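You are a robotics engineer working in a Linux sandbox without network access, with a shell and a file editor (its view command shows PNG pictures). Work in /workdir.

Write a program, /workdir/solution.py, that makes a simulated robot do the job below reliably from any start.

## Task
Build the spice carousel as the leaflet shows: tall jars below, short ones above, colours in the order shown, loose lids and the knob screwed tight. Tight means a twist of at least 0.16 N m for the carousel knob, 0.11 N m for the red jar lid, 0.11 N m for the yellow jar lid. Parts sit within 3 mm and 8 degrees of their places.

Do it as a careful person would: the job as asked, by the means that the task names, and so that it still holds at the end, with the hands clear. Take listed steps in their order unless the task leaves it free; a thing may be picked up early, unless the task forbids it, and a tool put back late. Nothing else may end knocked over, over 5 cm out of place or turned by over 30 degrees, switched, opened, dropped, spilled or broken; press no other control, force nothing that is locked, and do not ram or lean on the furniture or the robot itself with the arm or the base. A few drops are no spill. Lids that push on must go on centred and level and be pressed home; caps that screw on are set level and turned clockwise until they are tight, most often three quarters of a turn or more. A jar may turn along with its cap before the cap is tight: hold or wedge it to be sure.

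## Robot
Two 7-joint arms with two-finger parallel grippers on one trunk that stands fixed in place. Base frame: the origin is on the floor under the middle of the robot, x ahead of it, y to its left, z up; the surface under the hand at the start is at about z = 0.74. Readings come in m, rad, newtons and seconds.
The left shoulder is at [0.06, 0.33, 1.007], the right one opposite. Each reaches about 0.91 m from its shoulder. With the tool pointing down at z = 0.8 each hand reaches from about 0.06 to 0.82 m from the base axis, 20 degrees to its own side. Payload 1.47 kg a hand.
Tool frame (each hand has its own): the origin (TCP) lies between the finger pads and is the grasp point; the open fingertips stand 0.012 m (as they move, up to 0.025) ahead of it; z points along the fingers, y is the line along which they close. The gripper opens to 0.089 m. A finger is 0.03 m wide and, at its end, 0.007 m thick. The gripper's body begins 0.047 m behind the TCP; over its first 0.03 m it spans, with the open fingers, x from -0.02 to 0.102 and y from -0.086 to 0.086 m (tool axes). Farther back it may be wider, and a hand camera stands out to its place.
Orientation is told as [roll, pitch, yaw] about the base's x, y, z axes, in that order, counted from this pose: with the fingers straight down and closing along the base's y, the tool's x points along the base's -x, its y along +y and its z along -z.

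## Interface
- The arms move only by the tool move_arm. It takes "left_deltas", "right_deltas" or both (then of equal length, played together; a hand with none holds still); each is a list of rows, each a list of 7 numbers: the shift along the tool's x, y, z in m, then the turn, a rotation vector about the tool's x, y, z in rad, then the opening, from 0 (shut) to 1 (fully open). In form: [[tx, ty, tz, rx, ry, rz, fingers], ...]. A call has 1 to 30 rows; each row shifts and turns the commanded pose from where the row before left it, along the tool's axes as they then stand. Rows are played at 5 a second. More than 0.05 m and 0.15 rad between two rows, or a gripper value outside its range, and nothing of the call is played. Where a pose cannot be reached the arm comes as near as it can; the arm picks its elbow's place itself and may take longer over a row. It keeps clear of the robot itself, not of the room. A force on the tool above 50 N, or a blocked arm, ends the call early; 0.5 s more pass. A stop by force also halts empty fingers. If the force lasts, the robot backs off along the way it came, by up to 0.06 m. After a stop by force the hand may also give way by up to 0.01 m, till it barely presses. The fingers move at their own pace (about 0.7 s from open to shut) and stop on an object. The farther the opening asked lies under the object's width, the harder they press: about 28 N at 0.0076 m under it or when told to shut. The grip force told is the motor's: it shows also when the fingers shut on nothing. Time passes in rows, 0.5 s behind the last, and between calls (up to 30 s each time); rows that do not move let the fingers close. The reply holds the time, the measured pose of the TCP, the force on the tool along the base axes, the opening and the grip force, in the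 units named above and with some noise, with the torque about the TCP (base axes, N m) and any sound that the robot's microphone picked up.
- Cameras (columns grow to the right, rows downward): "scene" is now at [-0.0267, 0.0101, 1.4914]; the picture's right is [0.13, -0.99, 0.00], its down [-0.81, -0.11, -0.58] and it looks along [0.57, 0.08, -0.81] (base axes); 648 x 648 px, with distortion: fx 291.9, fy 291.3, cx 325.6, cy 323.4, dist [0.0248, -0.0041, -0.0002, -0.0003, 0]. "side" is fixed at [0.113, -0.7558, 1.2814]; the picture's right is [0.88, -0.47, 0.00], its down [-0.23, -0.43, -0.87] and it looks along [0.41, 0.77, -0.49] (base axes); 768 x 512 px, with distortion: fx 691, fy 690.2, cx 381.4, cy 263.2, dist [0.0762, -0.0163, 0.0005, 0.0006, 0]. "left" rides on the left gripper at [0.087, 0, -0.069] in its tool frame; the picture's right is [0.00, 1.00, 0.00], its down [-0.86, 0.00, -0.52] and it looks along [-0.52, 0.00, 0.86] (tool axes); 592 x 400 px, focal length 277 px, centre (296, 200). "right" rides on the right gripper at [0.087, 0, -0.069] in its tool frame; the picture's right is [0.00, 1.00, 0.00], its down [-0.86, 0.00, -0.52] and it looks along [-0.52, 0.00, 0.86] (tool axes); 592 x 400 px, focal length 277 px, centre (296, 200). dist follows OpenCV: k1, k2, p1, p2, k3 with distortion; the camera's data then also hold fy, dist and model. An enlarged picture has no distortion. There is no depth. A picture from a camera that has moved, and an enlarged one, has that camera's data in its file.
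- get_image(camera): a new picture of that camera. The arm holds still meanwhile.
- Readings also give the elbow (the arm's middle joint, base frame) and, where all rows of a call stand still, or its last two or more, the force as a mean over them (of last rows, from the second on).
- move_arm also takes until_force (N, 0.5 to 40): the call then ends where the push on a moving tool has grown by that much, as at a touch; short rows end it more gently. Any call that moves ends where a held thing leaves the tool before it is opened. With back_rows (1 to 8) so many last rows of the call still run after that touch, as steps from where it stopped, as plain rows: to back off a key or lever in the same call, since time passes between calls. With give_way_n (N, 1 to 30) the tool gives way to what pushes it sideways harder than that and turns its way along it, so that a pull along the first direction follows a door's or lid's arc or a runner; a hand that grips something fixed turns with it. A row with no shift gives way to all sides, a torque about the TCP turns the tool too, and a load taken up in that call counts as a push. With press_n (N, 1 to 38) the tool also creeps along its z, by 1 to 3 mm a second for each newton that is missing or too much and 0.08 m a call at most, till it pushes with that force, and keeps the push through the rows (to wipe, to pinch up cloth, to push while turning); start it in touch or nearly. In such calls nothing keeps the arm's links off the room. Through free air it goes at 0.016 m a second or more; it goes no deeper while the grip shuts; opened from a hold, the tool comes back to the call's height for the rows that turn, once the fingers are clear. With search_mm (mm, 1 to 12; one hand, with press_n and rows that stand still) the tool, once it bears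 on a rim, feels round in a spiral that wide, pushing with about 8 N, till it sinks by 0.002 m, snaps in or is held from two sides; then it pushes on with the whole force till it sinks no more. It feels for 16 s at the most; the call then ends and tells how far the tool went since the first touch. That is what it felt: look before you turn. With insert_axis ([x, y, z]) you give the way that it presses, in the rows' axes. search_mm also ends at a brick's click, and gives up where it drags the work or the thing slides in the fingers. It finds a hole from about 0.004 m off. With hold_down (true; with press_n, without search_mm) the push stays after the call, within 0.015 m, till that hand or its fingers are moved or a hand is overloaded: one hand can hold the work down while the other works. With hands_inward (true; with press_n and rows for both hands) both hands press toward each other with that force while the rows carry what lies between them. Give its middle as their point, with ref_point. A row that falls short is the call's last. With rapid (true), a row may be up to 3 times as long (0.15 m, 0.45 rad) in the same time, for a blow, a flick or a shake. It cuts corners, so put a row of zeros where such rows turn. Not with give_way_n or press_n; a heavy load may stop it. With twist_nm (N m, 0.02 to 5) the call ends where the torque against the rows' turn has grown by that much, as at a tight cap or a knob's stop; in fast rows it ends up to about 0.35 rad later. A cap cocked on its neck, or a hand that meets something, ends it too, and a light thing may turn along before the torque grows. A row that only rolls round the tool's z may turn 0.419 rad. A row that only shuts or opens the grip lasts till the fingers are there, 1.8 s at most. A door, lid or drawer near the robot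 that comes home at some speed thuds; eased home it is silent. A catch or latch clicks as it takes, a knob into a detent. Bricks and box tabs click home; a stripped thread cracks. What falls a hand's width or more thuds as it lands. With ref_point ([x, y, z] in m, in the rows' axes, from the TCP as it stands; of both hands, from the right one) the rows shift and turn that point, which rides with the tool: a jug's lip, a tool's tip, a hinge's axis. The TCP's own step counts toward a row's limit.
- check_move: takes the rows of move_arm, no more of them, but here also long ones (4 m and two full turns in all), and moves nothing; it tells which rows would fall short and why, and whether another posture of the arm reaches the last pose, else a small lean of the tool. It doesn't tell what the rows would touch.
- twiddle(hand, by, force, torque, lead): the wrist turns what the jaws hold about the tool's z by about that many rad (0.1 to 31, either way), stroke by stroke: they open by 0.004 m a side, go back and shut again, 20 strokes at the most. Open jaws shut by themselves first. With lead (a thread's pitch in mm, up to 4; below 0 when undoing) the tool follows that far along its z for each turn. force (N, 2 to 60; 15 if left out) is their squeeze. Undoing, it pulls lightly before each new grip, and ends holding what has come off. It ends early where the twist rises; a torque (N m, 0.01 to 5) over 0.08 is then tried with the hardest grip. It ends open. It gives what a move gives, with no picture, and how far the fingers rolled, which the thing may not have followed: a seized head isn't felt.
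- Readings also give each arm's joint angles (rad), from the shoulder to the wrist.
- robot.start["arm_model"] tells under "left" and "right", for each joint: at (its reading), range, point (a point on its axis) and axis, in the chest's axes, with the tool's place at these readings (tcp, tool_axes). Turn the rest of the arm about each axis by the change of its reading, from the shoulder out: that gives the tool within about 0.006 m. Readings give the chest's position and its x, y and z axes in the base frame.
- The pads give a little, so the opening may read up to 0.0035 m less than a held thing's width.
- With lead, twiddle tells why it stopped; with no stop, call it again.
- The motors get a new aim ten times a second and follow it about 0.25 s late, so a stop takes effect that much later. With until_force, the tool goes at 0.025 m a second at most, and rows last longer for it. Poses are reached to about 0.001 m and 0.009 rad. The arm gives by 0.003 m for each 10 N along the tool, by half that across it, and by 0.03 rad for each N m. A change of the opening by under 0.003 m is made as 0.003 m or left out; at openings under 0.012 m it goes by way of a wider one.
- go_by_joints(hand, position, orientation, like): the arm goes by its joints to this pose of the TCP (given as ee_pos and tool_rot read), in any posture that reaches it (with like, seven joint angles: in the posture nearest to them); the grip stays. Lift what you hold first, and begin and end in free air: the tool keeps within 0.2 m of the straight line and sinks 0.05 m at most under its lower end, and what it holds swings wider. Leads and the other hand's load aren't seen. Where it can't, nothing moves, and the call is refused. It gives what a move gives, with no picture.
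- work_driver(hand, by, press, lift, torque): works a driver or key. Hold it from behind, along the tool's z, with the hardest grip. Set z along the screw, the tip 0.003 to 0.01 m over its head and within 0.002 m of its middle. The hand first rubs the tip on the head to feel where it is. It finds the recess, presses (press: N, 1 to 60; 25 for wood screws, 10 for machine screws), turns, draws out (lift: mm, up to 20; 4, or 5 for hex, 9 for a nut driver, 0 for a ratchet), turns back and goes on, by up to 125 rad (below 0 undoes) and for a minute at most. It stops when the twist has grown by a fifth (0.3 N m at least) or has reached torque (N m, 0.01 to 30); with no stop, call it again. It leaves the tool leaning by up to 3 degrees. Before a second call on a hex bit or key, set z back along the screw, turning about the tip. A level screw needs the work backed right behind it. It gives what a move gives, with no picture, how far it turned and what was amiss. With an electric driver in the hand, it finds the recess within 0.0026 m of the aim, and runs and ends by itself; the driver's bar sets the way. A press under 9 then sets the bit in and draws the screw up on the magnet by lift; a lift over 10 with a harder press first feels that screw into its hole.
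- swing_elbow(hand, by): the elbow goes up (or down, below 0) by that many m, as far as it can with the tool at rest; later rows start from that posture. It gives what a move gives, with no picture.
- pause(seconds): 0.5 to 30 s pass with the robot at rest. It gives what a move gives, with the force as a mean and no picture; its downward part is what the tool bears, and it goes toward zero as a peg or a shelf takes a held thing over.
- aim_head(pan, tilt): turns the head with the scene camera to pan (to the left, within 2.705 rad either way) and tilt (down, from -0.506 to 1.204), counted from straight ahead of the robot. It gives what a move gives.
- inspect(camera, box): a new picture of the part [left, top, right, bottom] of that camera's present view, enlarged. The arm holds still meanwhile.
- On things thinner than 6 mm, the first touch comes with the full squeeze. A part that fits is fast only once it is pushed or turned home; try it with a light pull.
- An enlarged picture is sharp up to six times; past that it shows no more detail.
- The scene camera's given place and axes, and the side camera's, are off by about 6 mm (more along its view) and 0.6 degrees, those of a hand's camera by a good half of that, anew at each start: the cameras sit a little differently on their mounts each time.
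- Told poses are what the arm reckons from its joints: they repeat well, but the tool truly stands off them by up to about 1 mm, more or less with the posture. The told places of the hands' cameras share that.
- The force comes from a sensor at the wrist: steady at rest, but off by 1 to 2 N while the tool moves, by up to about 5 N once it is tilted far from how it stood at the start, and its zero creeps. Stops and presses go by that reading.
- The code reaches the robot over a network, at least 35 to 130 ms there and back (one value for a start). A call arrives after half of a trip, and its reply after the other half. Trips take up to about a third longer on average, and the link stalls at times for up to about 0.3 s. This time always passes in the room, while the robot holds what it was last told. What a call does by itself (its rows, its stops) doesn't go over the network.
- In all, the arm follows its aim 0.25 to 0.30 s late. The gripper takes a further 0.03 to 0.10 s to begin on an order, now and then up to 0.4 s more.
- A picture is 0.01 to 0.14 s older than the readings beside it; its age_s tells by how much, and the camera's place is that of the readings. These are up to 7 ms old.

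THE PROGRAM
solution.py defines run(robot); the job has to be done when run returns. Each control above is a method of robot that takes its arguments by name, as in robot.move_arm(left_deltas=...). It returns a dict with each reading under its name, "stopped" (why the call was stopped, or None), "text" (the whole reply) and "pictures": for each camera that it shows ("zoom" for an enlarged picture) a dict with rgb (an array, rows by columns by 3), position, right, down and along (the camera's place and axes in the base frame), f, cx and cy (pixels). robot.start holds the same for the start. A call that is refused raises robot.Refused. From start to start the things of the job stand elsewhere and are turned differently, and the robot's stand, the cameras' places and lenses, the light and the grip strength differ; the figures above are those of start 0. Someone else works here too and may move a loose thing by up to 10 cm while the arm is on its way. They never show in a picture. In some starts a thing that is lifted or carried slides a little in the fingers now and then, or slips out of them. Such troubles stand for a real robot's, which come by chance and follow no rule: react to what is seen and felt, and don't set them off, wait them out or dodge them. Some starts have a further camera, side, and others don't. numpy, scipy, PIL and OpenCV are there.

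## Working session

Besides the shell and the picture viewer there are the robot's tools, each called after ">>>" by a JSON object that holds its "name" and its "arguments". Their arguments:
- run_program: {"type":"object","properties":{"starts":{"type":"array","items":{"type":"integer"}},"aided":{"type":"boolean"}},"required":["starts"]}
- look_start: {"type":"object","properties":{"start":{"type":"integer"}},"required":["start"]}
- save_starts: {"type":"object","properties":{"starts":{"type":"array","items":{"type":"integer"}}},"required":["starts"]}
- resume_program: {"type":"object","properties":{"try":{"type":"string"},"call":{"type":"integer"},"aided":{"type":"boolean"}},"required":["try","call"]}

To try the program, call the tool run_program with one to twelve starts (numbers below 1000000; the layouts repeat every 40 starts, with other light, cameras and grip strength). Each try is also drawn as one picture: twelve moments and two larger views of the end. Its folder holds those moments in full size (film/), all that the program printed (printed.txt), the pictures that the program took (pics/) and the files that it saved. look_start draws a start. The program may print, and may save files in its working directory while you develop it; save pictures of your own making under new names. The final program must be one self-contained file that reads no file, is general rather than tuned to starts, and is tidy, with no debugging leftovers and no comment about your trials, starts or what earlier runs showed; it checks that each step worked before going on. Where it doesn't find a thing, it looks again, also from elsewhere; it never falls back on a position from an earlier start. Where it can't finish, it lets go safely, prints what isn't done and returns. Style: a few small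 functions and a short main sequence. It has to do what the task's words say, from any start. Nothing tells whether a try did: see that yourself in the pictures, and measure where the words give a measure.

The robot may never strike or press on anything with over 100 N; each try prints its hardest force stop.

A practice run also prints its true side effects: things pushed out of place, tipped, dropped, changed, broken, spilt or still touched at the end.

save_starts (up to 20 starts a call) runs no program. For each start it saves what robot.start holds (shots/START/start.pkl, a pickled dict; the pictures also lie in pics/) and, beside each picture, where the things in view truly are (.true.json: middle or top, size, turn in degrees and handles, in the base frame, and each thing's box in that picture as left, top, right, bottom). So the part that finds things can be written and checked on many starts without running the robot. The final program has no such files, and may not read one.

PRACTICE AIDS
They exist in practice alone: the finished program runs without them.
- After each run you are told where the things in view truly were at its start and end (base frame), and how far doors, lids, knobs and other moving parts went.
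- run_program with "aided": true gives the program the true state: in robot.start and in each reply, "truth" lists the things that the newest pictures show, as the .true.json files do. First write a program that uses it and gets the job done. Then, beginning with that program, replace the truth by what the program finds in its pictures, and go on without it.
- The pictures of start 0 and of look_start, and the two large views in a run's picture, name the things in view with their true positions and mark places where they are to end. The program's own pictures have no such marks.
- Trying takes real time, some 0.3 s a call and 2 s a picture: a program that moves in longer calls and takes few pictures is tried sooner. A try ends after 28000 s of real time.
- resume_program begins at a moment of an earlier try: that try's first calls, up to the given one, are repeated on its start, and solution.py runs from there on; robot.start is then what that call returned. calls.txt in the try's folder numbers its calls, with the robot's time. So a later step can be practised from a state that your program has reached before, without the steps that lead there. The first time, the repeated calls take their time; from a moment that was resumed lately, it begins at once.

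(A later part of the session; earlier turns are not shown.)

>>> {"name": "run_program", "arguments": {"starts": [161,162,163,164,165,166,167,168,169,170,171,172]}}

```text
start 161: the program ran to its end; ended at 1667 s after 1078 calls; force stops 0; side effects: none; picture: runs/066_start161/film.png
truly, at the start (base frame, m): carousel foot middle [0.707, -0.098, 0.831], turned -87.0 degrees; glide ring middle [0.46, -0.126, 0.75], turned -3.0 degrees; spacer sleeve middle [0.55, -0.122, 0.781], turned -117.0 degrees; carousel tray middle [0.704, 0.117, 0.761], turned -87.0 degrees; paprika jar middle [0.613, 0.26, 0.787], turned 150.0 degrees; cumin jar middle [0.454, 0.087, 0.787], turned 36.0 degrees; oregano jar middle [0.541, 0.271, 0.788], turned -98.0 degrees; salt jar middle [0.684, 0.253, 0.788], turned -117.0 degrees; pepper jar middle [0.493, 0.172, 0.788], turned -139.0 degrees; garlic jar middle [0.579, 0.091, 0.788], turned -123.0 degrees; carousel tray middle [0.757, -0.33, 0.761], turned 92.0 degrees; chili jar middle [0.598, -0.324, 0.772], turned 99.0 degrees; turmeric jar middle [0.511, -0.456, 0.773], turned 97.0 degrees; coriander jar middle [0.584, -0.225, 0.773], turned -114.0 degrees; thyme jar middle [0.575, -0.499, 0.773], turned -84.0 degrees; cloves jar middle [0.482, -0.346, 0.773], turned -29.0 degrees
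truly, at the end (base frame, m): carousel foot middle [0.707, -0.098, 0.831], turned -87.0 degrees; glide ring middle [0.707, -0.099, 0.768], turned 31.0 degrees; spacer sleeve middle [0.708, -0.098, 0.837], turned -128.0 degrees; carousel tray middle [0.708, -0.099, 0.787], turned -2.0 degrees; paprika jar middle [0.658, -0.067, 0.818], turned -153.0 degrees; cumin jar middle [0.657, -0.127, 0.818], turned 132.0 degrees; oregano jar middle [0.707, -0.157, 0.819], turned -3.0 degrees; salt jar middle [0.758, -0.13, 0.819], turned -59.0 degrees; pepper jar middle [0.76, -0.071, 0.819], turned -59.0 degrees; garlic jar middle [0.708, -0.04, 0.819], turned 169.0 degrees; carousel tray middle [0.708, -0.099, 0.887], turned 58.0 degrees; chili jar middle [0.659, -0.068, 0.903], turned 67.0 degrees; turmeric jar middle [0.657, -0.127, 0.904], turned 104.0 degrees; coriander jar middle [0.707, -0.158, 0.904], turned -159.0 degrees; thyme jar middle [0.756, -0.129, 0.904], turned -47.0 degrees; cloves jar middle [0.758, -0.071, 0.904], turned -45.0 degrees

start 162: the program ran to its end; ended at 1860 s after 1207 calls; force stops 0; side effects: none; picture: runs/066_start162/film.png
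truly, at the start (base frame, m): carousel foot middle [0.674, -0.055, 0.831], turned -89.0 degrees; glide ring middle [0.526, 0.056, 0.75], turned 160.0 degrees; spacer sleeve middle [0.594, 0.083, 0.781], turned -73.0 degrees; carousel tray middle [0.746, 0.172, 0.761], turned 39.0 degrees; paprika jar middle [0.579, 0.22, 0.787], turned 66.0 degrees; cumin jar middle [0.574, 0.146, 0.787], turned 17.0 degrees; oregano jar middle [0.438, 0.344, 0.788], turned 52.0 degrees; salt jar middle [0.531, 0.345, 0.788], turned -165.0 degrees; pepper jar middle [0.451, 0.09, 0.788], turned -22.0 degrees; garlic jar middle [0.456, 0.231, 0.788], turned 156.0 degrees; carousel tray middle [0.686, -0.27, 0.761], turned -89.0 degrees; chili jar middle [0.543, -0.302, 0.772], turned 169.0 degrees; turmeric jar middle [0.479, -0.457, 0.773], turned -150.0 degrees; coriander jar middle [0.424, -0.282, 0.773], turned -12.0 degrees; thyme jar middle [0.62, -0.438, 0.773], turned 71.0 degrees; cloves jar middle [0.457, -0.062, 0.773], turned 49.0 degrees
truly, at the end (base frame, m): carousel foot middle [0.674, -0.055, 0.831], turned -90.0 degrees; glide ring middle [0.674, -0.056, 0.768], turned -154.0 degrees; spacer sleeve middle [0.674, -0.055, 0.837], turned -106.0 degrees; carousel tray middle [0.674, -0.055, 0.787], turned -77.0 degrees; paprika jar middle [0.617, -0.068, 0.818], turned -55.0 degrees; cumin jar middle [0.659, -0.112, 0.818], turned 105.0 degrees; oregano jar middle [0.715, -0.098, 0.819], turned -98.0 degrees; salt jar middle [0.731, -0.043, 0.819], turned 35.0 degrees; pepper jar middle [0.69, 0.001, 0.819], turned -151.0 degrees; garlic jar middle [0.634, -0.012, 0.819], turned 41.0 degrees; carousel tray middle [0.674, -0.055, 0.887], turned 165.0 degrees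; chili jar middle [0.619, -0.071, 0.903], turned 79.0 degrees; turmeric jar middle [0.66, -0.112, 0.904], turned 161.0 degrees; coriander jar middle [0.716, -0.096, 0.904], turned -105.0 degrees; thyme jar middle [0.731, -0.04, 0.904], turned 33.0 degrees; cloves jar middle [0.69, 0.001, 0.904], turned -65.0 degrees
Trouble: the left arm was stopped: stopped in row 6 (left hand): the held thing left the tool; the commanded pose is now the measured one
Trouble: the right arm was stopped: stopped in row 2 (right hand): the held thing left the tool; the commanded pose is now the measured one
Trouble: the right arm was stopped: stopped in row 4 (right hand): the held thing left the tool; the commanded pose is now the measured one

start 163: the program ran to its end; ended at 1959 s after 1242 calls; force stops 0; side effects: none; picture: runs/066_start163/film.png
truly, at the start (base frame, m): carousel foot middle [0.61, 0.053, 0.831], turned -90.0 degrees; glide ring middle [0.479, 0.234, 0.75], turned -96.0 degrees; spacer sleeve middle [0.596, 0.184, 0.781], turned 90.0 degrees; carousel tray middle [0.636, 0.355, 0.761], turned -16.0 degrees; paprika jar middle [0.489, 0.363, 0.787], turned -77.0 degrees; cumin jar middle [0.48, 0.173, 0.787], turned 95.0 degrees; oregano jar middle [0.368, 0.322, 0.788], turned -42.0 degrees; salt jar middle [0.673, 0.196, 0.788], turned -30.0 degrees; pepper jar middle [0.361, 0.203, 0.788], turned -79.0 degrees; garlic jar middle [0.432, 0.541, 0.778], turned 63.0 degrees; carousel tray middle [0.618, -0.176, 0.761], turned -84.0 degrees; chili jar middle [0.48, -0.147, 0.772], turned 95.0 degrees; turmeric jar middle [0.377, -0.362, 0.773], turned 105.0 degrees; coriander jar middle [0.48, -0.067, 0.773], turned -117.0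 degrees; thyme jar middle [0.488, -0.4, 0.771], turned -121.0 degrees; cloves jar middle [0.38, -0.188, 0.773], turned 59.0 degrees
truly, at the end (base frame, m): carousel foot middle [0.61, 0.053, 0.831], turned -90.0 degrees; glide ring middle [0.61, 0.053, 0.768], turned -45.0 degrees; spacer sleeve middle [0.61, 0.054, 0.837], turned 97.0 degrees; carousel tray middle [0.61, 0.053, 0.787], turned 49.0 degrees; paprika jar middle [0.555, 0.034, 0.818], turned -5.0 degrees; cumin jar middle [0.599, -0.005, 0.818], turned 179.0 degrees; oregano jar middle [0.655, 0.015, 0.819], turned 26.0 degrees; salt jar middle [0.665, 0.071, 0.819], turned -176.0 degrees; pepper jar middle [0.622, 0.109, 0.819], turned 36.0 degrees; garlic jar middle [0.566, 0.09, 0.819], turned -66.0 degrees; carousel tray middle [0.61, 0.054, 0.887], turned 50.0 degrees; chili jar middle [0.556, 0.034, 0.903], turned -146.0 degrees; turmeric jar middle [0.599, -0.003, 0.904], turned -94.0 degrees; coriander jar middle [0.655, 0.018, 0.904], turned 9.0 degrees; thyme jar middle [0.665, 0.074, 0.904], turned 146.0 degrees; cloves jar middle [0.62, 0.111, 0.904], turned 162.0 degrees
Trouble: the left arm falls short

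start 164: the program ran to its end; ended at 1784 s after 1182 calls; force stops 0; side effects: none; picture: runs/066_start164/film.png
truly, at the start (base frame, m): carousel foot middle [0.746, -0.034, 0.831], turned -28.0 degrees; glide ring middle [0.504, 0.125, 0.75], turned -57.0 degrees; spacer sleeve middle [0.556, -0.084, 0.781], turned 126.0 degrees; carousel tray middle [0.78, 0.264, 0.761], turned -8.0 degrees; paprika jar middle [0.497, 0.23, 0.787], turned -74.0 degrees; cumin jar middle [0.559, 0.247, 0.787], turned 3.0 degrees; oregano jar middle [0.487, 0.308, 0.788], turned 114.0 degrees; salt jar middle [0.63, 0.355, 0.788], turned -110.0 degrees; pepper jar middle [0.621, 0.183, 0.788], turned -173.0 degrees; garlic jar middle [0.773, 0.12, 0.788], turned 51.0 degrees; carousel tray middle [0.731, -0.246, 0.761], turned -91.0 degrees; chili jar middle [0.611, -0.477, 0.77], turned -166.0 degrees; turmeric jar middle [0.495, -0.41, 0.773], turned -115.0 degrees; coriander jar middle [0.626, 0.113, 0.773], turned 110.0 degrees; thyme jar middle [0.639, -0.383, 0.773], turned -111.0 degrees; cloves jar middle [0.51, -0.266, 0.773], turned 131.0 degrees
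truly, at the end (base frame, m): carousel foot middle [0.746, -0.034, 0.831], turned -28.0 degrees; glide ring middle [0.746, -0.034, 0.768], turned -39.0 degrees; spacer sleeve middle [0.746, -0.034, 0.837], turned 147.0 degrees; carousel tray middle [0.746, -0.034, 0.787], turned 81.0 degrees; paprika jar middle [0.689, -0.025, 0.818], turned 9.0 degrees; cumin jar middle [0.709, -0.08, 0.818], turned 74.0 degrees; oregano jar middle [0.767, -0.088, 0.819], turned -165.0 degrees; salt jar middle [0.803, -0.042, 0.819], turned 8.0 degrees; pepper jar middle [0.782, 0.012, 0.819], turned -69.0 degrees; garlic jar middle [0.725, 0.02, 0.819], turned 6.0 degrees; carousel tray middle [0.746, -0.034, 0.887], turned 80.0 degrees; chili jar middle [0.688, -0.023, 0.903], turned -93.0 degrees; turmeric jar middle [0.709, -0.079, 0.904], turned 81.0 degrees; coriander jar middle [0.767, -0.089, 0.904], turned -114.0 degrees; thyme jar middle [0.803, -0.044, 0.904], turned 66.0 degrees; cloves jar middle [0.783, 0.01, 0.904], turned -68.0 degrees

start 165: the program ran to its end; ended at 2172 s after 1418 calls; force stops 0; side effects: none; picture: runs/066_start165/film.png
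truly, at the start (base frame, m): carousel foot middle [0.734, 0.042, 0.831], turned -91.0 degrees; glide ring middle [0.487, 0.212, 0.75], turned -82.0 degrees; spacer sleeve middle [0.568, 0.238, 0.781], turned -40.0 degrees; carousel tray middle [0.749, 0.256, 0.761], turned -91.0 degrees; paprika jar middle [0.626, 0.238, 0.787], turned 9.0 degrees; cumin jar middle [0.512, 0.325, 0.787], turned -102.0 degrees; oregano jar middle [0.707, 0.408, 0.788], turned 151.0 degrees; salt jar middle [0.589, 0.398, 0.788], turned -29.0 degrees; pepper jar middle [0.597, 0.472, 0.788], turned -176.0 degrees; garlic jar middle [0.53, 0.129, 0.788], turned -25.0 degrees; carousel tray middle [0.739, -0.174, 0.761], turned -91.0 degrees; chili jar middle [0.721, -0.294, 0.772], turned 95.0 degrees; turmeric jar middle [0.516, -0.201, 0.773], turned -29.0 degrees; coriander jar middle [0.568, -0.113, 0.773], turned -139.0 degrees; thyme jar middle [0.685, -0.367, 0.773], turned 44.0 degrees; cloves jar middle [0.616, -0.384, 0.773], turned 83.0 degrees
truly, at the end (base frame, m): carousel foot middle [0.734, 0.041, 0.831], turned -91.0 degrees; glide ring middle [0.735, 0.041, 0.768], turned 5.0 degrees; spacer sleeve middle [0.735, 0.041, 0.837], turned -64.0 degrees; carousel tray middle [0.735, 0.04, 0.787], turned 166.0 degrees; paprika jar middle [0.679, 0.025, 0.818], turned -10.0 degrees; cumin jar middle [0.721, -0.016, 0.818], turned 174.0 degrees; oregano jar middle [0.777, 0.001, 0.819], turned -80.0 degrees; salt jar middle [0.791, 0.057, 0.819], turned -123.0 degrees; pepper jar middle [0.748, 0.097, 0.819], turned 68.0 degrees; garlic jar middle [0.693, 0.079, 0.819], turned -118.0 degrees; carousel tray middle [0.735, 0.041, 0.887], turned -12.0 degrees; chili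 jar middle [0.68, 0.024, 0.903], turned -158.0 degrees; turmeric jar middle [0.723, -0.017, 0.904], turned 47.0 degrees; coriander jar middle [0.779, 0.001, 0.904], turned -72.0 degrees; thyme jar middle [0.791, 0.057, 0.904], turned 113.0 degrees; cloves jar middle [0.748, 0.097, 0.904], turned -10.0 degrees
Trouble: the left arm was stopped: stopped in row 7 (left hand): the held thing left the tool; the commanded pose is now the measured one
Trouble: the right arm was stopped: stopped in row 2 (right hand): the held thing left the tool; the commanded pose is now the measured one

start 166: the program ran to its end; ended at 1657 s after 1055 calls; force stops 0; side effects: none; picture: runs/066_start166/film.png
truly, at the start (base frame, m): carousel foot middle [0.682, -0.098, 0.831], turned -93.0 degrees; glide ring middle [0.554, -0.051, 0.75], turned -93.0 degrees; spacer sleeve middle [0.492, -0.111, 0.781], turned -173.0 degrees; carousel tray middle [0.802, 0.104, 0.761], turned -56.0 degrees; paprika jar middle [0.499, 0.336, 0.787], turned -122.0 degrees; cumin jar middle [0.635, 0.094, 0.787], turned -40.0 degrees; oregano jar middle [0.478, 0.171, 0.788], turned -106.0 degrees; salt jar middle [0.494, 0.245, 0.788], turned -49.0 degrees; pepper jar middle [0.446, 0.059, 0.788], turned -165.0 degrees; garlic jar middle [0.647, 0.261, 0.788], turned -39.0 degrees; carousel tray middle [0.68, -0.313, 0.761], turned -93.0 degrees; chili jar middle [0.541, -0.291, 0.772], turned 92.0 degrees; turmeric jar middle [0.458, -0.365, 0.773], turned -23.0 degrees; coriander jar middle [0.487, -0.192, 0.773], turned 136.0 degrees; thyme jar middle [0.631, -0.485, 0.773], turned -75.0 degrees; cloves jar middle [0.55, -0.368, 0.773], turned 59.0 degrees
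truly, at the end (base frame, m): carousel foot middle [0.682, -0.098, 0.831], turned -93.0 degrees; glide ring middle [0.682, -0.099, 0.768], turned -139.0 degrees; spacer sleeve middle [0.682, -0.098, 0.837], turned 179.0 degrees; carousel tray middle [0.682, -0.098, 0.787], turned 179.0 degrees; paprika jar middle [0.633, -0.07, 0.818], turned 106.0 degrees; cumin jar middle [0.632, -0.126, 0.818], turned 9.0 degrees; oregano jar middle [0.681, -0.156, 0.819], turned -175.0 degrees; salt jar middle [0.733, -0.129, 0.819], turned -178.0 degrees; pepper jar middle [0.732, -0.071, 0.819], turned 82.0 degrees; garlic jar middle [0.684, -0.04, 0.819], turned -138.0 degrees; carousel tray middle [0.682, -0.097, 0.887], turned -123.0 degrees; chili jar middle [0.633, -0.065, 0.903], turned 66.0 degrees; turmeric jar middle [0.632, -0.124, 0.904], turned -62.0 degrees; coriander jar middle [0.68, -0.154, 0.904], turned 88.0 degrees; thyme jar middle [0.73, -0.128, 0.904], turned -41.0 degrees; cloves jar middle [0.734, -0.07, 0.904], turned 34.0 degrees
Trouble: the left hand closed to 0.0000 m, not on something 0.0430 m wide

start 167: the program ran to its end; ended at 1702 s after 1067 calls; force stops 0; side effects: none; picture: runs/066_start167/film.png
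truly, at the start (base frame, m): carousel foot middle [0.686, 0.056, 0.831], turned -92.0 degrees; glide ring middle [0.631, 0.209, 0.75], turned -32.0 degrees; spacer sleeve middle [0.525, 0.013, 0.781], turned 25.0 degrees; carousel tray middle [0.72, 0.38, 0.761], turned 83.0 degrees; paprika jar middle [0.572, 0.317, 0.787], turned -118.0 degrees; cumin jar middle [0.733, 0.207, 0.787], turned 84.0 degrees; oregano jar middle [0.473, 0.315, 0.788], turned 131.0 degrees; salt jar middle [0.557, 0.453, 0.788], turned 149.0 degrees; pepper jar middle [0.439, 0.204, 0.788], turned 96.0 degrees; garlic jar middle [0.463, 0.473, 0.788], turned -119.0 degrees; carousel tray middle [0.689, -0.159, 0.761], turned -92.0 degrees; chili jar middle [0.557, -0.131, 0.772], turned 45.0 degrees; turmeric jar middle [0.445, -0.19, 0.773], turned -130.0 degrees; coriander jar middle [0.552, -0.059, 0.773], turned -119.0 degrees; thyme jar middle [0.517, -0.336, 0.773], turned 22.0 degrees; cloves jar middle [0.545, -0.221, 0.773], turned -153.0 degrees
truly, at the end (base frame, m): carousel foot middle [0.621, 0.069, 0.831], turned -90.0 degrees; glide ring middle [0.621, 0.068, 0.768], turned 13.0 degrees; spacer sleeve middle [0.621, 0.069, 0.837], turned 6.0 degrees; carousel tray middle [0.621, 0.068, 0.787], turned -161.0 degrees; paprika jar middle [0.564, 0.079, 0.818], turned -50.0 degrees; cumin jar middle [0.583, 0.024, 0.818], turned 150.0 degrees; oregano jar middle [0.642, 0.013, 0.819], turned -106.0 degrees; salt jar middle [0.679, 0.058, 0.819], turned -65.0 degrees; pepper jar middle [0.659, 0.111, 0.819], turned -119.0 degrees; garlic jar middle [0.602, 0.122, 0.819], turned 73.0 degrees; carousel tray middle [0.621, 0.069, 0.887], turned -102.0 degrees; chili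 jar middle [0.565, 0.081, 0.903], turned 25.0 degrees; turmeric jar middle [0.583, 0.027, 0.904], turned -148.0 degrees; coriander jar middle [0.64, 0.014, 0.904], turned -154.0 degrees; thyme jar middle [0.679, 0.058, 0.904], turned 47.0 degrees; cloves jar middle [0.66, 0.113, 0.904], turned -171.0 degrees
Trouble: the wood foot isn't where it should be

start 168: the program ran to its end; ended at 1684 s after 1059 calls; force stops 0; side effects: none; picture: runs/066_start168/film.png
truly, at the start (base frame, m): carousel foot middle [0.654, -0.012, 0.831], turned -90.0 degrees; glide ring middle [0.437, 0.216, 0.75], turned -53.0 degrees; spacer sleeve middle [0.532, 0.031, 0.781], turned 23.0 degrees; carousel tray middle [0.665, 0.203, 0.761], turned -90.0 degrees; paprika jar middle [0.53, 0.207, 0.787], turned 59.0 degrees; cumin jar middle [0.491, 0.388, 0.787], turned 63.0 degrees; oregano jar middle [0.596, 0.408, 0.788], turned -86.0 degrees; salt jar middle [0.624, 0.344, 0.788], turned -100.0 degrees; pepper jar middle [0.529, 0.278, 0.788], turned 29.0 degrees; garlic jar middle [0.493, 0.137, 0.788], turned 106.0 degrees; carousel tray middle [0.662, -0.227, 0.761], turned -90.0 degrees; chili jar middle [0.522, -0.211, 0.772], turned 95.0 degrees; turmeric jar middle [0.625, -0.38, 0.773], turned -106.0 degrees; coriander jar middle [0.51, -0.048, 0.773], turned -180.0 degrees; thyme jar middle [0.465, -0.393, 0.773], turned 130.0 degrees; cloves jar middle [0.552, -0.374, 0.773], turned -114.0 degrees
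truly, at the end (base frame, m): carousel foot middle [0.654, -0.011, 0.831], turned -91.0 degrees; glide ring middle [0.654, -0.011, 0.768], turned 72.0 degrees; spacer sleeve middle [0.654, -0.011, 0.837], turned -7.0 degrees; carousel tray middle [0.654, -0.011, 0.787], turned -167.0 degrees; paprika jar middle [0.612, -0.051, 0.818], turned 49.0 degrees; cumin jar middle [0.667, -0.068, 0.818], turned 156.0 degrees; oregano jar middle [0.71, -0.027, 0.819], turned 148.0 degrees; salt jar middle [0.695, 0.028, 0.819], turned 133.0 degrees; pepper jar middle [0.64, 0.045, 0.819], turned -55.0 degrees; garlic jar middle [0.599, 0.004, 0.819], turned 52.0 degrees; carousel tray middle [0.654, -0.011, 0.887], turned -164.0 degrees; chili jar middle [0.614, -0.052, 0.903], turned 1.0 degrees; turmeric jar middle [0.671, -0.066, 0.904], turned -135.0 degrees; coriander jar middle [0.712, -0.025, 0.904], turned 64.0 degrees; thyme jar middle [0.696, 0.031, 0.904], turned 91.0 degrees; cloves jar middle [0.64, 0.045, 0.904], turned -176.0 degrees

start 169: the program ran to its end; ended at 1870 s after 1241 calls; force stops 0; side effects: none; picture: runs/066_start169/film.png
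truly, at the start (base frame, m): carousel foot middle [0.762, -0.021, 0.831], turned -65.0 degrees; glide ring middle [0.62, -0.024, 0.75], turned 82.0 degrees; spacer sleeve middle [0.599, -0.231, 0.781], turned -145.0 degrees; carousel tray middle [0.747, 0.18, 0.761], turned -89.0 degrees; paprika jar middle [0.567, 0.245, 0.787], turned 82.0 degrees; cumin jar middle [0.712, 0.312, 0.787], turned 179.0 degrees; oregano jar middle [0.512, 0.045, 0.788], turned -120.0 degrees; salt jar middle [0.679, 0.379, 0.788], turned -123.0 degrees; pepper jar middle [0.528, 0.122, 0.788], turned 133.0 degrees; garlic jar middle [0.599, 0.374, 0.788], turned 31.0 degrees; carousel tray middle [0.752, -0.25, 0.761], turned -89.0 degrees; chili jar middle [0.602, -0.333, 0.772], turned 108.0 degrees; turmeric jar middle [0.486, -0.431, 0.773], turned -139.0 degrees; coriander jar middle [0.618, -0.133, 0.773], turned 95.0 degrees; thyme jar middle [0.659, -0.46, 0.773], turned 129.0 degrees; cloves jar middle [0.489, -0.276, 0.773], turned -96.0 degrees
truly, at the end (base frame, m): carousel foot middle [0.762, -0.021, 0.831], turned -65.0 degrees; glide ring middle [0.763, -0.021, 0.768], turned -4.0 degrees; spacer sleeve middle [0.763, -0.021, 0.837], turned -141.0 degrees; carousel tray middle [0.763, -0.021, 0.787], turned 28.0 degrees; paprika jar middle [0.705, -0.019, 0.818], turned 175.0 degrees; cumin jar middle [0.732, -0.071, 0.818], turned -95.0 degrees; oregano jar middle [0.791, -0.072, 0.819], turned 6.0 degrees; salt jar middle [0.821, -0.024, 0.819], turned 46.0 degrees; pepper jar middle [0.795, 0.027, 0.819], turned -121.0 degrees; garlic jar middle [0.736, 0.031, 0.819], turned -38.0 degrees; carousel tray middle [0.762, -0.022, 0.887], turned 89.0 degrees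; chili jar middle [0.704, -0.022, 0.903], turned -77.0 degrees; turmeric jar middle [0.733, -0.073, 0.904], turned 69.0 degrees; coriander jar middle [0.79, -0.073, 0.904], turned -61.0 degrees; thyme jar middle [0.822, -0.023, 0.904], turned -35.0 degrees; cloves jar middle [0.792, 0.028, 0.904], turned 92.0 degrees

start 170: the program ran to its end; ended at 352 s after 224 calls; force stops 0; side effects: none; picture: runs/066_start170/film.png
truly, at the start (base frame, m): carousel foot middle [0.749, -0.012, 0.831], turned -91.0 degrees; glide ring middle [0.619, 0.029, 0.75], turned -91.0 degrees; spacer sleeve middle [0.624, -0.023, 0.781], turned 67.0 degrees; carousel tray middle [0.857, 0.2, 0.761], turned -149.0 degrees; paprika jar middle [0.627, 0.212, 0.787], turned -123.0 degrees; cumin jar middle [0.611, 0.092, 0.787], turned -37.0 degrees; oregano jar middle [0.546, 0.369, 0.788], turned -27.0 degrees; salt jar middle [0.623, 0.323, 0.788], turned -48.0 degrees; pepper jar middle [0.514, 0.155, 0.788], turned -118.0 degrees; garlic jar middle [0.504, 0.28, 0.788], turned -134.0 degrees; carousel tray middle [0.756, -0.227, 0.761], turned -91.0 degrees; chili jar middle [0.616, -0.21, 0.772], turned 94.0 degrees; turmeric jar middle [0.617, -0.278, 0.773], turned -142.0 degrees; coriander jar middle [0.586, -0.124, 0.773], turned 86.0 degrees; thyme jar middle [0.659, -0.394, 0.773], turned 117.0 degrees; cloves jar middle [0.502, -0.252, 0.773], turned -6.0 degrees
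truly, at the end (base frame, m): carousel foot middle [0.749, -0.012, 0.831], turned -91.0 degrees; glide ring middle [0.748, -0.013, 0.768], turned -90.0 degrees; spacer sleeve middle [0.624, -0.023, 0.781], turned 67.0 degrees; carousel tray middle [0.913, 0.177, 0.761], turned -149.0 degrees; paprika jar middle [0.627, 0.212, 0.787], turned -123.0 degrees; cumin jar middle [0.72, 0.141, 0.787], turned -29.0 degrees; oregano jar middle [0.546, 0.369, 0.788], turned -27.0 degrees; salt jar middle [0.623, 0.323, 0.788], turned -48.0 degrees; pepper jar middle [0.514, 0.155, 0.788], turned -118.0 degrees; garlic jar middle [0.504, 0.28, 0.788], turned -134.0 degrees; carousel tray middle [0.756, -0.227, 0.761], turned -91.0 degrees; chili jar middle [0.616, -0.21, 0.772], turned 94.0 degrees; turmeric jar middle [0.617, -0.278, 0.773], turned -142.0 degrees; coriander jar middle [0.586, -0.124, 0.773], turned 86.0 degrees; thyme jar middle [0.659, -0.394, 0.773], turned 117.0 degrees; cloves jar middle [0.502, -0.252, 0.773], turned -6.0 degrees
Trouble: no way to move the wood tray
Trouble: no way to move the wood tray
Trouble: no way to move the wood tray
Trouble: no way to move the wood tray
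Not done: lower tray, tall jars, yellow lid of the tall jar, red lid of the tall jar, sleeve, upper tray, short jars, red lid of the short jar, colours over each other, knob, last check of the colours

start 171: the program ran to its end; ended at 1860 s after 1188 calls; force stops 0; side effects: none; picture: runs/066_start171/film.png
truly, at the start (base frame, m): carousel foot middle [0.73, 0.074, 0.831], turned -90.0 degrees; glide ring middle [0.581, 0.078, 0.75], turned -89.0 degrees; spacer sleeve middle [0.514, -0.079, 0.781], turned 98.0 degrees; carousel tray middle [0.763, 0.329, 0.761], turned -153.0 degrees; paprika jar middle [0.599, 0.354, 0.787], turned 169.0 degrees; cumin jar middle [0.588, 0.273, 0.787], turned -125.0 degrees; oregano jar middle [0.503, 0.154, 0.788], turned -113.0 degrees; salt jar middle [0.518, 0.471, 0.788], turned 126.0 degrees; pepper jar middle [0.497, 0.221, 0.788], turned -6.0 degrees; garlic jar middle [0.504, 0.331, 0.788], turned 8.0 degrees; carousel tray middle [0.741, -0.141, 0.761], turned -90.0 degrees; chili jar middle [0.545, -0.31, 0.772], turned 33.0 degrees; turmeric jar middle [0.5, -0.229, 0.773], turned -97.0 degrees; coriander jar middle [0.615, -0.151, 0.773], turned 87.0 degrees; thyme jar middle [0.625, -0.322, 0.773], turned 47.0 degrees; cloves jar middle [0.493, -0.146, 0.773], turned -91.0 degrees
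truly, at the end (base frame, m): carousel foot middle [0.73, 0.074, 0.831], turned -90.0 degrees; glide ring middle [0.73, 0.074, 0.768], turned -74.0 degrees; spacer sleeve middle [0.73, 0.074, 0.837], turned 88.0 degrees; carousel tray middle [0.73, 0.074, 0.787], turned -148.0 degrees; paprika jar middle [0.673, 0.071, 0.818], turned 170.0 degrees; cumin jar middle [0.703, 0.023, 0.818], turned -132.0 degrees; oregano jar middle [0.761, 0.025, 0.819], turned -58.0 degrees; salt jar middle [0.788, 0.076, 0.819], turned -59.0 degrees; pepper jar middle [0.757, 0.126, 0.819], turned -123.0 degrees; garlic jar middle [0.701, 0.124, 0.819], turned 15.0 degrees; carousel tray middle [0.731, 0.074, 0.887], turned -148.0 degrees; chili jar middle [0.673, 0.073, 0.903], turned -9.0 degrees; turmeric jar middle [0.703, 0.023, 0.904], turned -162.0 degrees; coriander jar middle [0.76, 0.024, 0.904], turned 19.0 degrees; thyme jar middle [0.788, 0.077, 0.904], turned -2.0 degrees; cloves jar middle [0.758, 0.126, 0.904], turned -145.0 degrees
Trouble: the left arm was stopped: stopped in row 2 (left hand): the held thing left the tool; the commanded pose is now the measured one
Trouble: the right arm was stopped: stopped in row 3 (right hand): the held thing left the tool; the commanded pose is now the measured one

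start 172: the program ran to its end; ended at 1755 s after 1117 calls; force stops 0; side effects: none; picture: runs/066_start172/film.png
truly, at the start (base frame, m): carousel foot middle [0.694, 0.128, 0.831], turned -90.0 degrees; glide ring middle [0.556, 0.121, 0.75], turned -26.0 degrees; spacer sleeve middle [0.437, 0.163, 0.781], turned -174.0 degrees; carousel tray middle [0.777, 0.338, 0.761], turned -166.0 degrees; paprika jar middle [0.552, 0.402, 0.787], turned -32.0 degrees; cumin jar middle [0.567, 0.284, 0.787], turned -51.0 degrees; oregano jar middle [0.439, 0.525, 0.788], turned 53.0 degrees; salt jar middle [0.646, 0.508, 0.788], turned 34.0 degrees; pepper jar middle [0.438, 0.268, 0.788], turned 169.0 degrees; garlic jar middle [0.486, 0.398, 0.788], turned -84.0 degrees; carousel tray middle [0.703, -0.087, 0.761], turned -90.0 degrees; chili jar middle [0.563, -0.072, 0.772], turned 95.0 degrees; turmeric jar middle [0.489, -0.151, 0.773], turned -158.0 degrees; coriander jar middle [0.455, -0.002, 0.773], turned 22.0 degrees; thyme jar middle [0.595, -0.234, 0.773], turned 144.0 degrees; cloves jar middle [0.478, -0.088, 0.773], turned 87.0 degrees
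truly, at the end (base frame, m): carousel foot middle [0.694, 0.128, 0.831], turned -90.0 degrees; glide ring middle [0.694, 0.128, 0.768], turned -124.0 degrees; spacer sleeve middle [0.694, 0.129, 0.837], turned 178.0 degrees; carousel tray middle [0.695, 0.128, 0.787], turned -29.0 degrees; paprika jar middle [0.636, 0.127, 0.818], turned 35.0 degrees; cumin jar middle [0.666, 0.076, 0.818], turned 14.0 degrees; oregano jar middle [0.725, 0.079, 0.819], turned 152.0 degrees; salt jar middle [0.753, 0.128, 0.819], turned -168.0 degrees; pepper jar middle [0.724, 0.179, 0.819], turned -33.0 degrees; garlic jar middle [0.665, 0.177, 0.819], turned -151.0 degrees; carousel tray middle [0.694, 0.128, 0.887], turned 149.0 degrees; chili jar middle [0.635, 0.13, 0.903], turned -53.0 degrees; turmeric jar middle [0.665, 0.078, 0.904], turned 75.0 degrees; coriander jar middle [0.724, 0.078, 0.904], turned -89.0 degrees; thyme jar middle [0.752, 0.129, 0.904], turned 63.0 degrees; cloves jar middle [0.723, 0.179, 0.904], turned -24.0 degrees
```

```bash
cd /workdir; cp /tmp/final_b.py /workdir/dev/final_b.py; cd dev; sed -n 1,230p p3.py
```

```text
# ---------------------------------------------------------------- the bench

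SURVEY = ((0.50, 0.30, -2.2, 0.2), (0.56, 0.36, -1.3, 0.55), (0.60, 0.17, -0.2, 0.55),
          (0.44, 0.17, 0.0, 0.55), (0.45, 0.42, 0.1, 0.55), (0.60, 0.38, 1.0, 0.55))   # x, y, heading, tilt
BUILT_IN = np.array([0.004, 0.004, 0.001, 0.02, 0.02, 1e-5])
IN_HAND = np.array([0.004, 0.004, 0.004, 1e-5, 1e-5, 1e-5])


def insist(possible):
    """Gives up a plan that the arm can't follow."""
    if not possible:
        raise Replan


class Bench:
    """What stands where on the table, and the two arms that work there."""

    def __init__(self, robot, foot, parts):
        readings = dict(robot.start)
        self.arms = [Arm(robot, readings, name) for name in ("left", "right")]
        self.foot, self.loose, self.built, self.placed = foot, list(parts), [foot], set()
        self.typical = self.leaflet = self.clutter = self.area = None
        self.plan, self.tried = None, Counter()

    @property
    def things(self):
        return self.built + self.loose

    @property
    def top(self):
        """The highest tray on the rod, or the foot before there is one."""
        return [t for t in self.built if t.kind in ("foot", "tray")][-1]

    @property
    def lost(self):
        """The jars that have left their pockets."""
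        return [t for t in self.loose if t in self.placed]

    def obstacles(self, fixed=(), without=(), points=()):
        fixed = [t for t in (*self.built, *fixed) if t not in without]
        return Obstacles(np.vstack([self.leaflet, self.clutter, *points] + [t.skin for t in fixed]),
                         [t for t in self.loose if t not in (*fixed, *without)])

    def partner(self, arm):
        return self.arms[arm.side > 0]

    def route(self, arm, start, end):
        """Poses from over start to over end that pass above everything. A load rises no sooner than it must."""
        obstacles = self.obstacles(without=[arm.load], points=[self.partner(arm).skin])
        poses, floor = [start, *arm.flight(start, end)], min(start[0][2], end[0][2])
        if arm.load:
            poses = [raised(pose, floor - pose[0][2]) for pose in poses]
        legs = [[a, *line(a, b, split=3)] for a, b in zip(poses, poses[1:])]

        def climb(legs, top=floor):
            for leg in legs:
                while not obstacles.passable([at_least(pose, top) for pose in leg], max(arm.opening, arm.gap), arm):
                    insist((top := top + 0.012) < 1.16)
                yield top

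        tops = np.minimum([*climb(legs)], [*climb(legs[::-1])][::-1])
        return [at_least(pose, tops[max(k - 2, 0):k + 2].max()) for k, pose in enumerate(poses)]

    def travel(self, arm, end, within=0.002):
        """Goes to a pose by rows."""
        stops = self.route(arm, arm.pose, end)
        arm.play(through([arm.pose, stops[0], *stops]))
        if stops[-1][0][2] > end[0][2]:
            arm.settle_at(stops[-1], 0.005)
        arm.settle_at(end, within)

    def gate(self, arm, pose):
        """A pose like this one that can be swung to or from: high, well within reach and clear of the other arm."""
        if not self.partner(arm).is_parked:
            pose = shifted(pose, np.array([0, arm.side * max(0.25 - arm.side * pose[0][1], 0), 0]))
        out = (pose[0] - arm.shoulder) * [1, 1, 0]
        pose = shifted(pose, unit(out) * min(0.55 - np.linalg.norm(out), 0))
        lowest = min(hand_skin(pose, OPEN)[:, 2].min(), arm.wrist(pose)[2] - 0.05)
        return raised(pose, max(max(t.at(t.shape.height)[2] for t in self.built) + 0.065 - lowest, 0))

    def approach(self, arm, end, within=0.002):
        """Brings the empty hand to a pose, with the arm in its plain posture."""
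        if np.linalg.norm((gate := self.gate(arm, arm.pose))[0] - arm.pose[0]) > 0.005:
            self.travel(arm, gate, 0.02)
        if not arm.swing_to(gate := self.gate(arm, end)) and arm.swing_to(arm.rest):
            arm.swing_to(gate)
        if not np.allclose(arm.pose[0], end[0], atol=within) or arm.gap < arm.opening - 0.003:
            insist(end is arm.rest or arm.reaches([*self.route(arm, arm.pose, end), end]))
            self.travel(arm, end, within)

    def clear_above(self, arm, pose):
        """The lowest pose over this one at which the hand is clear of everything."""
        obstacles = self.obstacles(without=[arm.load], points=[self.partner(arm).skin])
        while not obstacles.passable([pose], arm.gap if arm.load else OPEN, arm) and pose[0][2] < 1.1:
            pose = raised(pose, 0.01)
        return pose

    def park(self, arm):
        if not arm.is_parked:
            self.approach(arm, arm.rest, 0.01)


# ---------------------------------------------------------------- looking

def sweep(bench, shift):
    """Takes pictures of the whole table with both hands."""
    views = []
    for (x, y, heading, tilt), arm in product(SURVEY, bench.arms):
        arm.opening = OPEN
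        pose = np.array([x + shift, 0.04 + y * arm.side + shift, 1.05]), attitude(heading * arm.side, tilt)
        arm.play(arm.flight(arm.pose, pose))
        views.append(arm.look())
    return views


def survey(bench):
    """Calibrates the hand cameras and finds all parts."""
    views, cameras = [arm.look() for arm in bench.arms], [arm.camera for arm in bench.arms]
    large = [t for t in bench.things if t.kind in ("foot", "tray")]
    for shift in (0.0, 0.04, -0.04):
        views += sweep(bench, shift)
        bench.typical = calibrate(views, cameras)
        if not (missing := search(large, views, [], bench.typical)):
            bench.leaflet = leaflet_points(views, bench.foot)
            small = [t for t in bench.loose if t not in large]
            if not (missing := search(small, views, large, bench.typical, bench.leaflet)):
                break
    else:
        raise Trouble("can't find the " + ", the ".join(map(str, missing)))
    standing = [t for t in bench.things if t.tilt < 0.01]
    fit(standing, views, STANDING, bench.things, (0.002, 0.001), cameras)
    bench.area = cv2.convexHull(np.float32([t.p[:2] for t in standing]))
    edge = max(bench.foot.p[1] + 0.49, *(t.skin[:, 1].max() + 0.004 for t in bench.loose))
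    bench.clutter = np.mgrid[0.3:0.9:0.012, 0:0.25:0.012, 0:1].reshape(3, -1).T + [0, edge, MAT + 0.04]


def resurvey(bench):
    """Looks for all loose things afresh."""
    views, missing = [], None
    log("resurvey")  #D
    for shift in (0.0, 0.04, -0.04):
        for arm in bench.arms:
            bench.park(arm)
        views += sweep(bench, shift)
        if missing is None:
            find_carousel(bench, views)
            views += count_jars(bench)
            missing = bench.loose
        missing = [t for t in missing if not confirm(bench, t, views)]
        if missing:
            missing = search(missing, views, [t for t in bench.things if t not in missing], bench.typical, bench.leaflet)
        if not missing:
            return
    raise Trouble("can't find the " + ", the ".join(map(str, missing)))


def find_carousel(bench, views):
    """Measures the carousel, and searches round its place if it isn't there."""
    try:
        check_carousel(bench, views)
    except Trouble:
        shifts = ((guess.p - bench.top.p) * [1, 1, 0] for guess in EdgeStack(views).guesses([bench.top], 20))
        shift = next((s for s in shifts if np.linalg.norm(s) < 0.12), 0)
        log("   carousel moved", shift)  #D
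        for part in bench.built:
            if not part.is_jar:
                part.place(part.p + shift, part.R)
        check_carousel(bench, views)


def face_carousel(bench, arm, tilt, back, height):
    """A picture of the carousel, taken with the hand so far before it and so high over the mat."""
    heading = bearing(bench.foot.p - arm.shoulder)
    return hover(bench, arm, (bench.foot.p - back * level(heading), attitude(heading, tilt)), height)


def shows_jar(bench, jar, views, least):
    """Whether the pictures show this jar where it should be. An empty pocket has much the same outline."""
    others = [t for t in bench.things if t is not jar]
    share = fit([seen := jar.moved(jar.p, jar.R)], views, BUILT_IN, others)[0]
    if share < 0.8 * bench.typical or colour_of(seen, views, others) not in (jar.colour, None): log("   shows?", jar, round(share / bench.typical, 2), colour_of(seen, views, others))  #D
    return share > (least if colour_of(seen, views, others) in (jar.colour, None) else 0.9) * bench.typical


def count_jars(bench):
    """Looks at the top tray from two sides, and returns the pictures. Jars that have left it count as loose again."""
    if not (jars := bench.top.riders):
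        return []
    views = [face_carousel(bench, arm, 0.9, 0.095, jars[0].at(jars[0].shape.height)[2] - MAT + 0.09) for arm in bench.arms]
    check_carousel(bench, views)
    for jar in [jar for jar in jars if not shows_jar(bench, jar, views, 0.45)]:
        jars.remove(jar)
        bench.built.remove(jar)
        bench.loose.append(jar)
    return views


def confirm(bench, thing, views):
    """Refits a loose thing where it is thought to be. Tells whether it is there."""
    others = [t for t in bench.things if t is not thing]
    found = thing.moved(np.r_[thing.p[:2], MAT], rot(bearing(thing.R[:, 0]) * UP))
    share = fit([found], views, STANDING, others)[0] if thing.tilt < 0.03 and thing.p[2] < MAT + 0.004 else 0
    if share < 0.75 * bench.typical:
        share, found = locate(thing, views, others, 0.8 * bench.typical)
    if share < 0.7 * bench.typical or np.linalg.norm(found.middle - thing.middle) > 0.002: log("   confirm", thing, round(share / bench.typical, 2), (found.middle - thing.middle) * 1000, round(found.tilt, 3), colour_of(found, views, others))  #D
    look_alikes = thing.is_jar or thing.kind == "lid"
    if share < 0.6 * bench.typical or look_alikes and colour_of(found, views, others) not in (thing.colour, None):
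        return False
    thing.place(found.p, found.R)
    return True


def strayed(bench, view):
    """Whether a standing thing that should be near and in plain view is gone from its place."""
    for thing in (t for t in bench.loose if t.tilt < 0.01 and np.linalg.norm(t.p - view.p) < 0.27):
        others = [t for t in bench.things if t is not thing]
        if view.shows(thing.skin).all() and len(thing.outline(view.p, others)[0]) > 0.8 * len(thing.outline(view.p)[0]):
            share = fit([thing.moved(thing.p, thing.R)], [view], STANDING, others, (0.004, 0.0015))[0] / bench.typical
            if share < 0.55: log("   strayed?", thing, round(share, 2), round(np.linalg.norm(thing.p - view.p), 2))  #D
            if share < 0.3:
                return True
    return False


def refit(bench, part, views, held=None):
    """Measures where a part of the carousel is, and returns how much higher it seems than it should be."""
    before, R, fits = part.p, part.R, []
    others = [t for t in (*bench.things, held) if t and t not in [arm.load for arm in bench.arms]]
    for turn in (0, -0.17, 0.17, -0.35, 0.35, 0.52)[:6 if part.kind == "tray" else 1]:
        part.place(before, R @ rot(turn * UP))
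```

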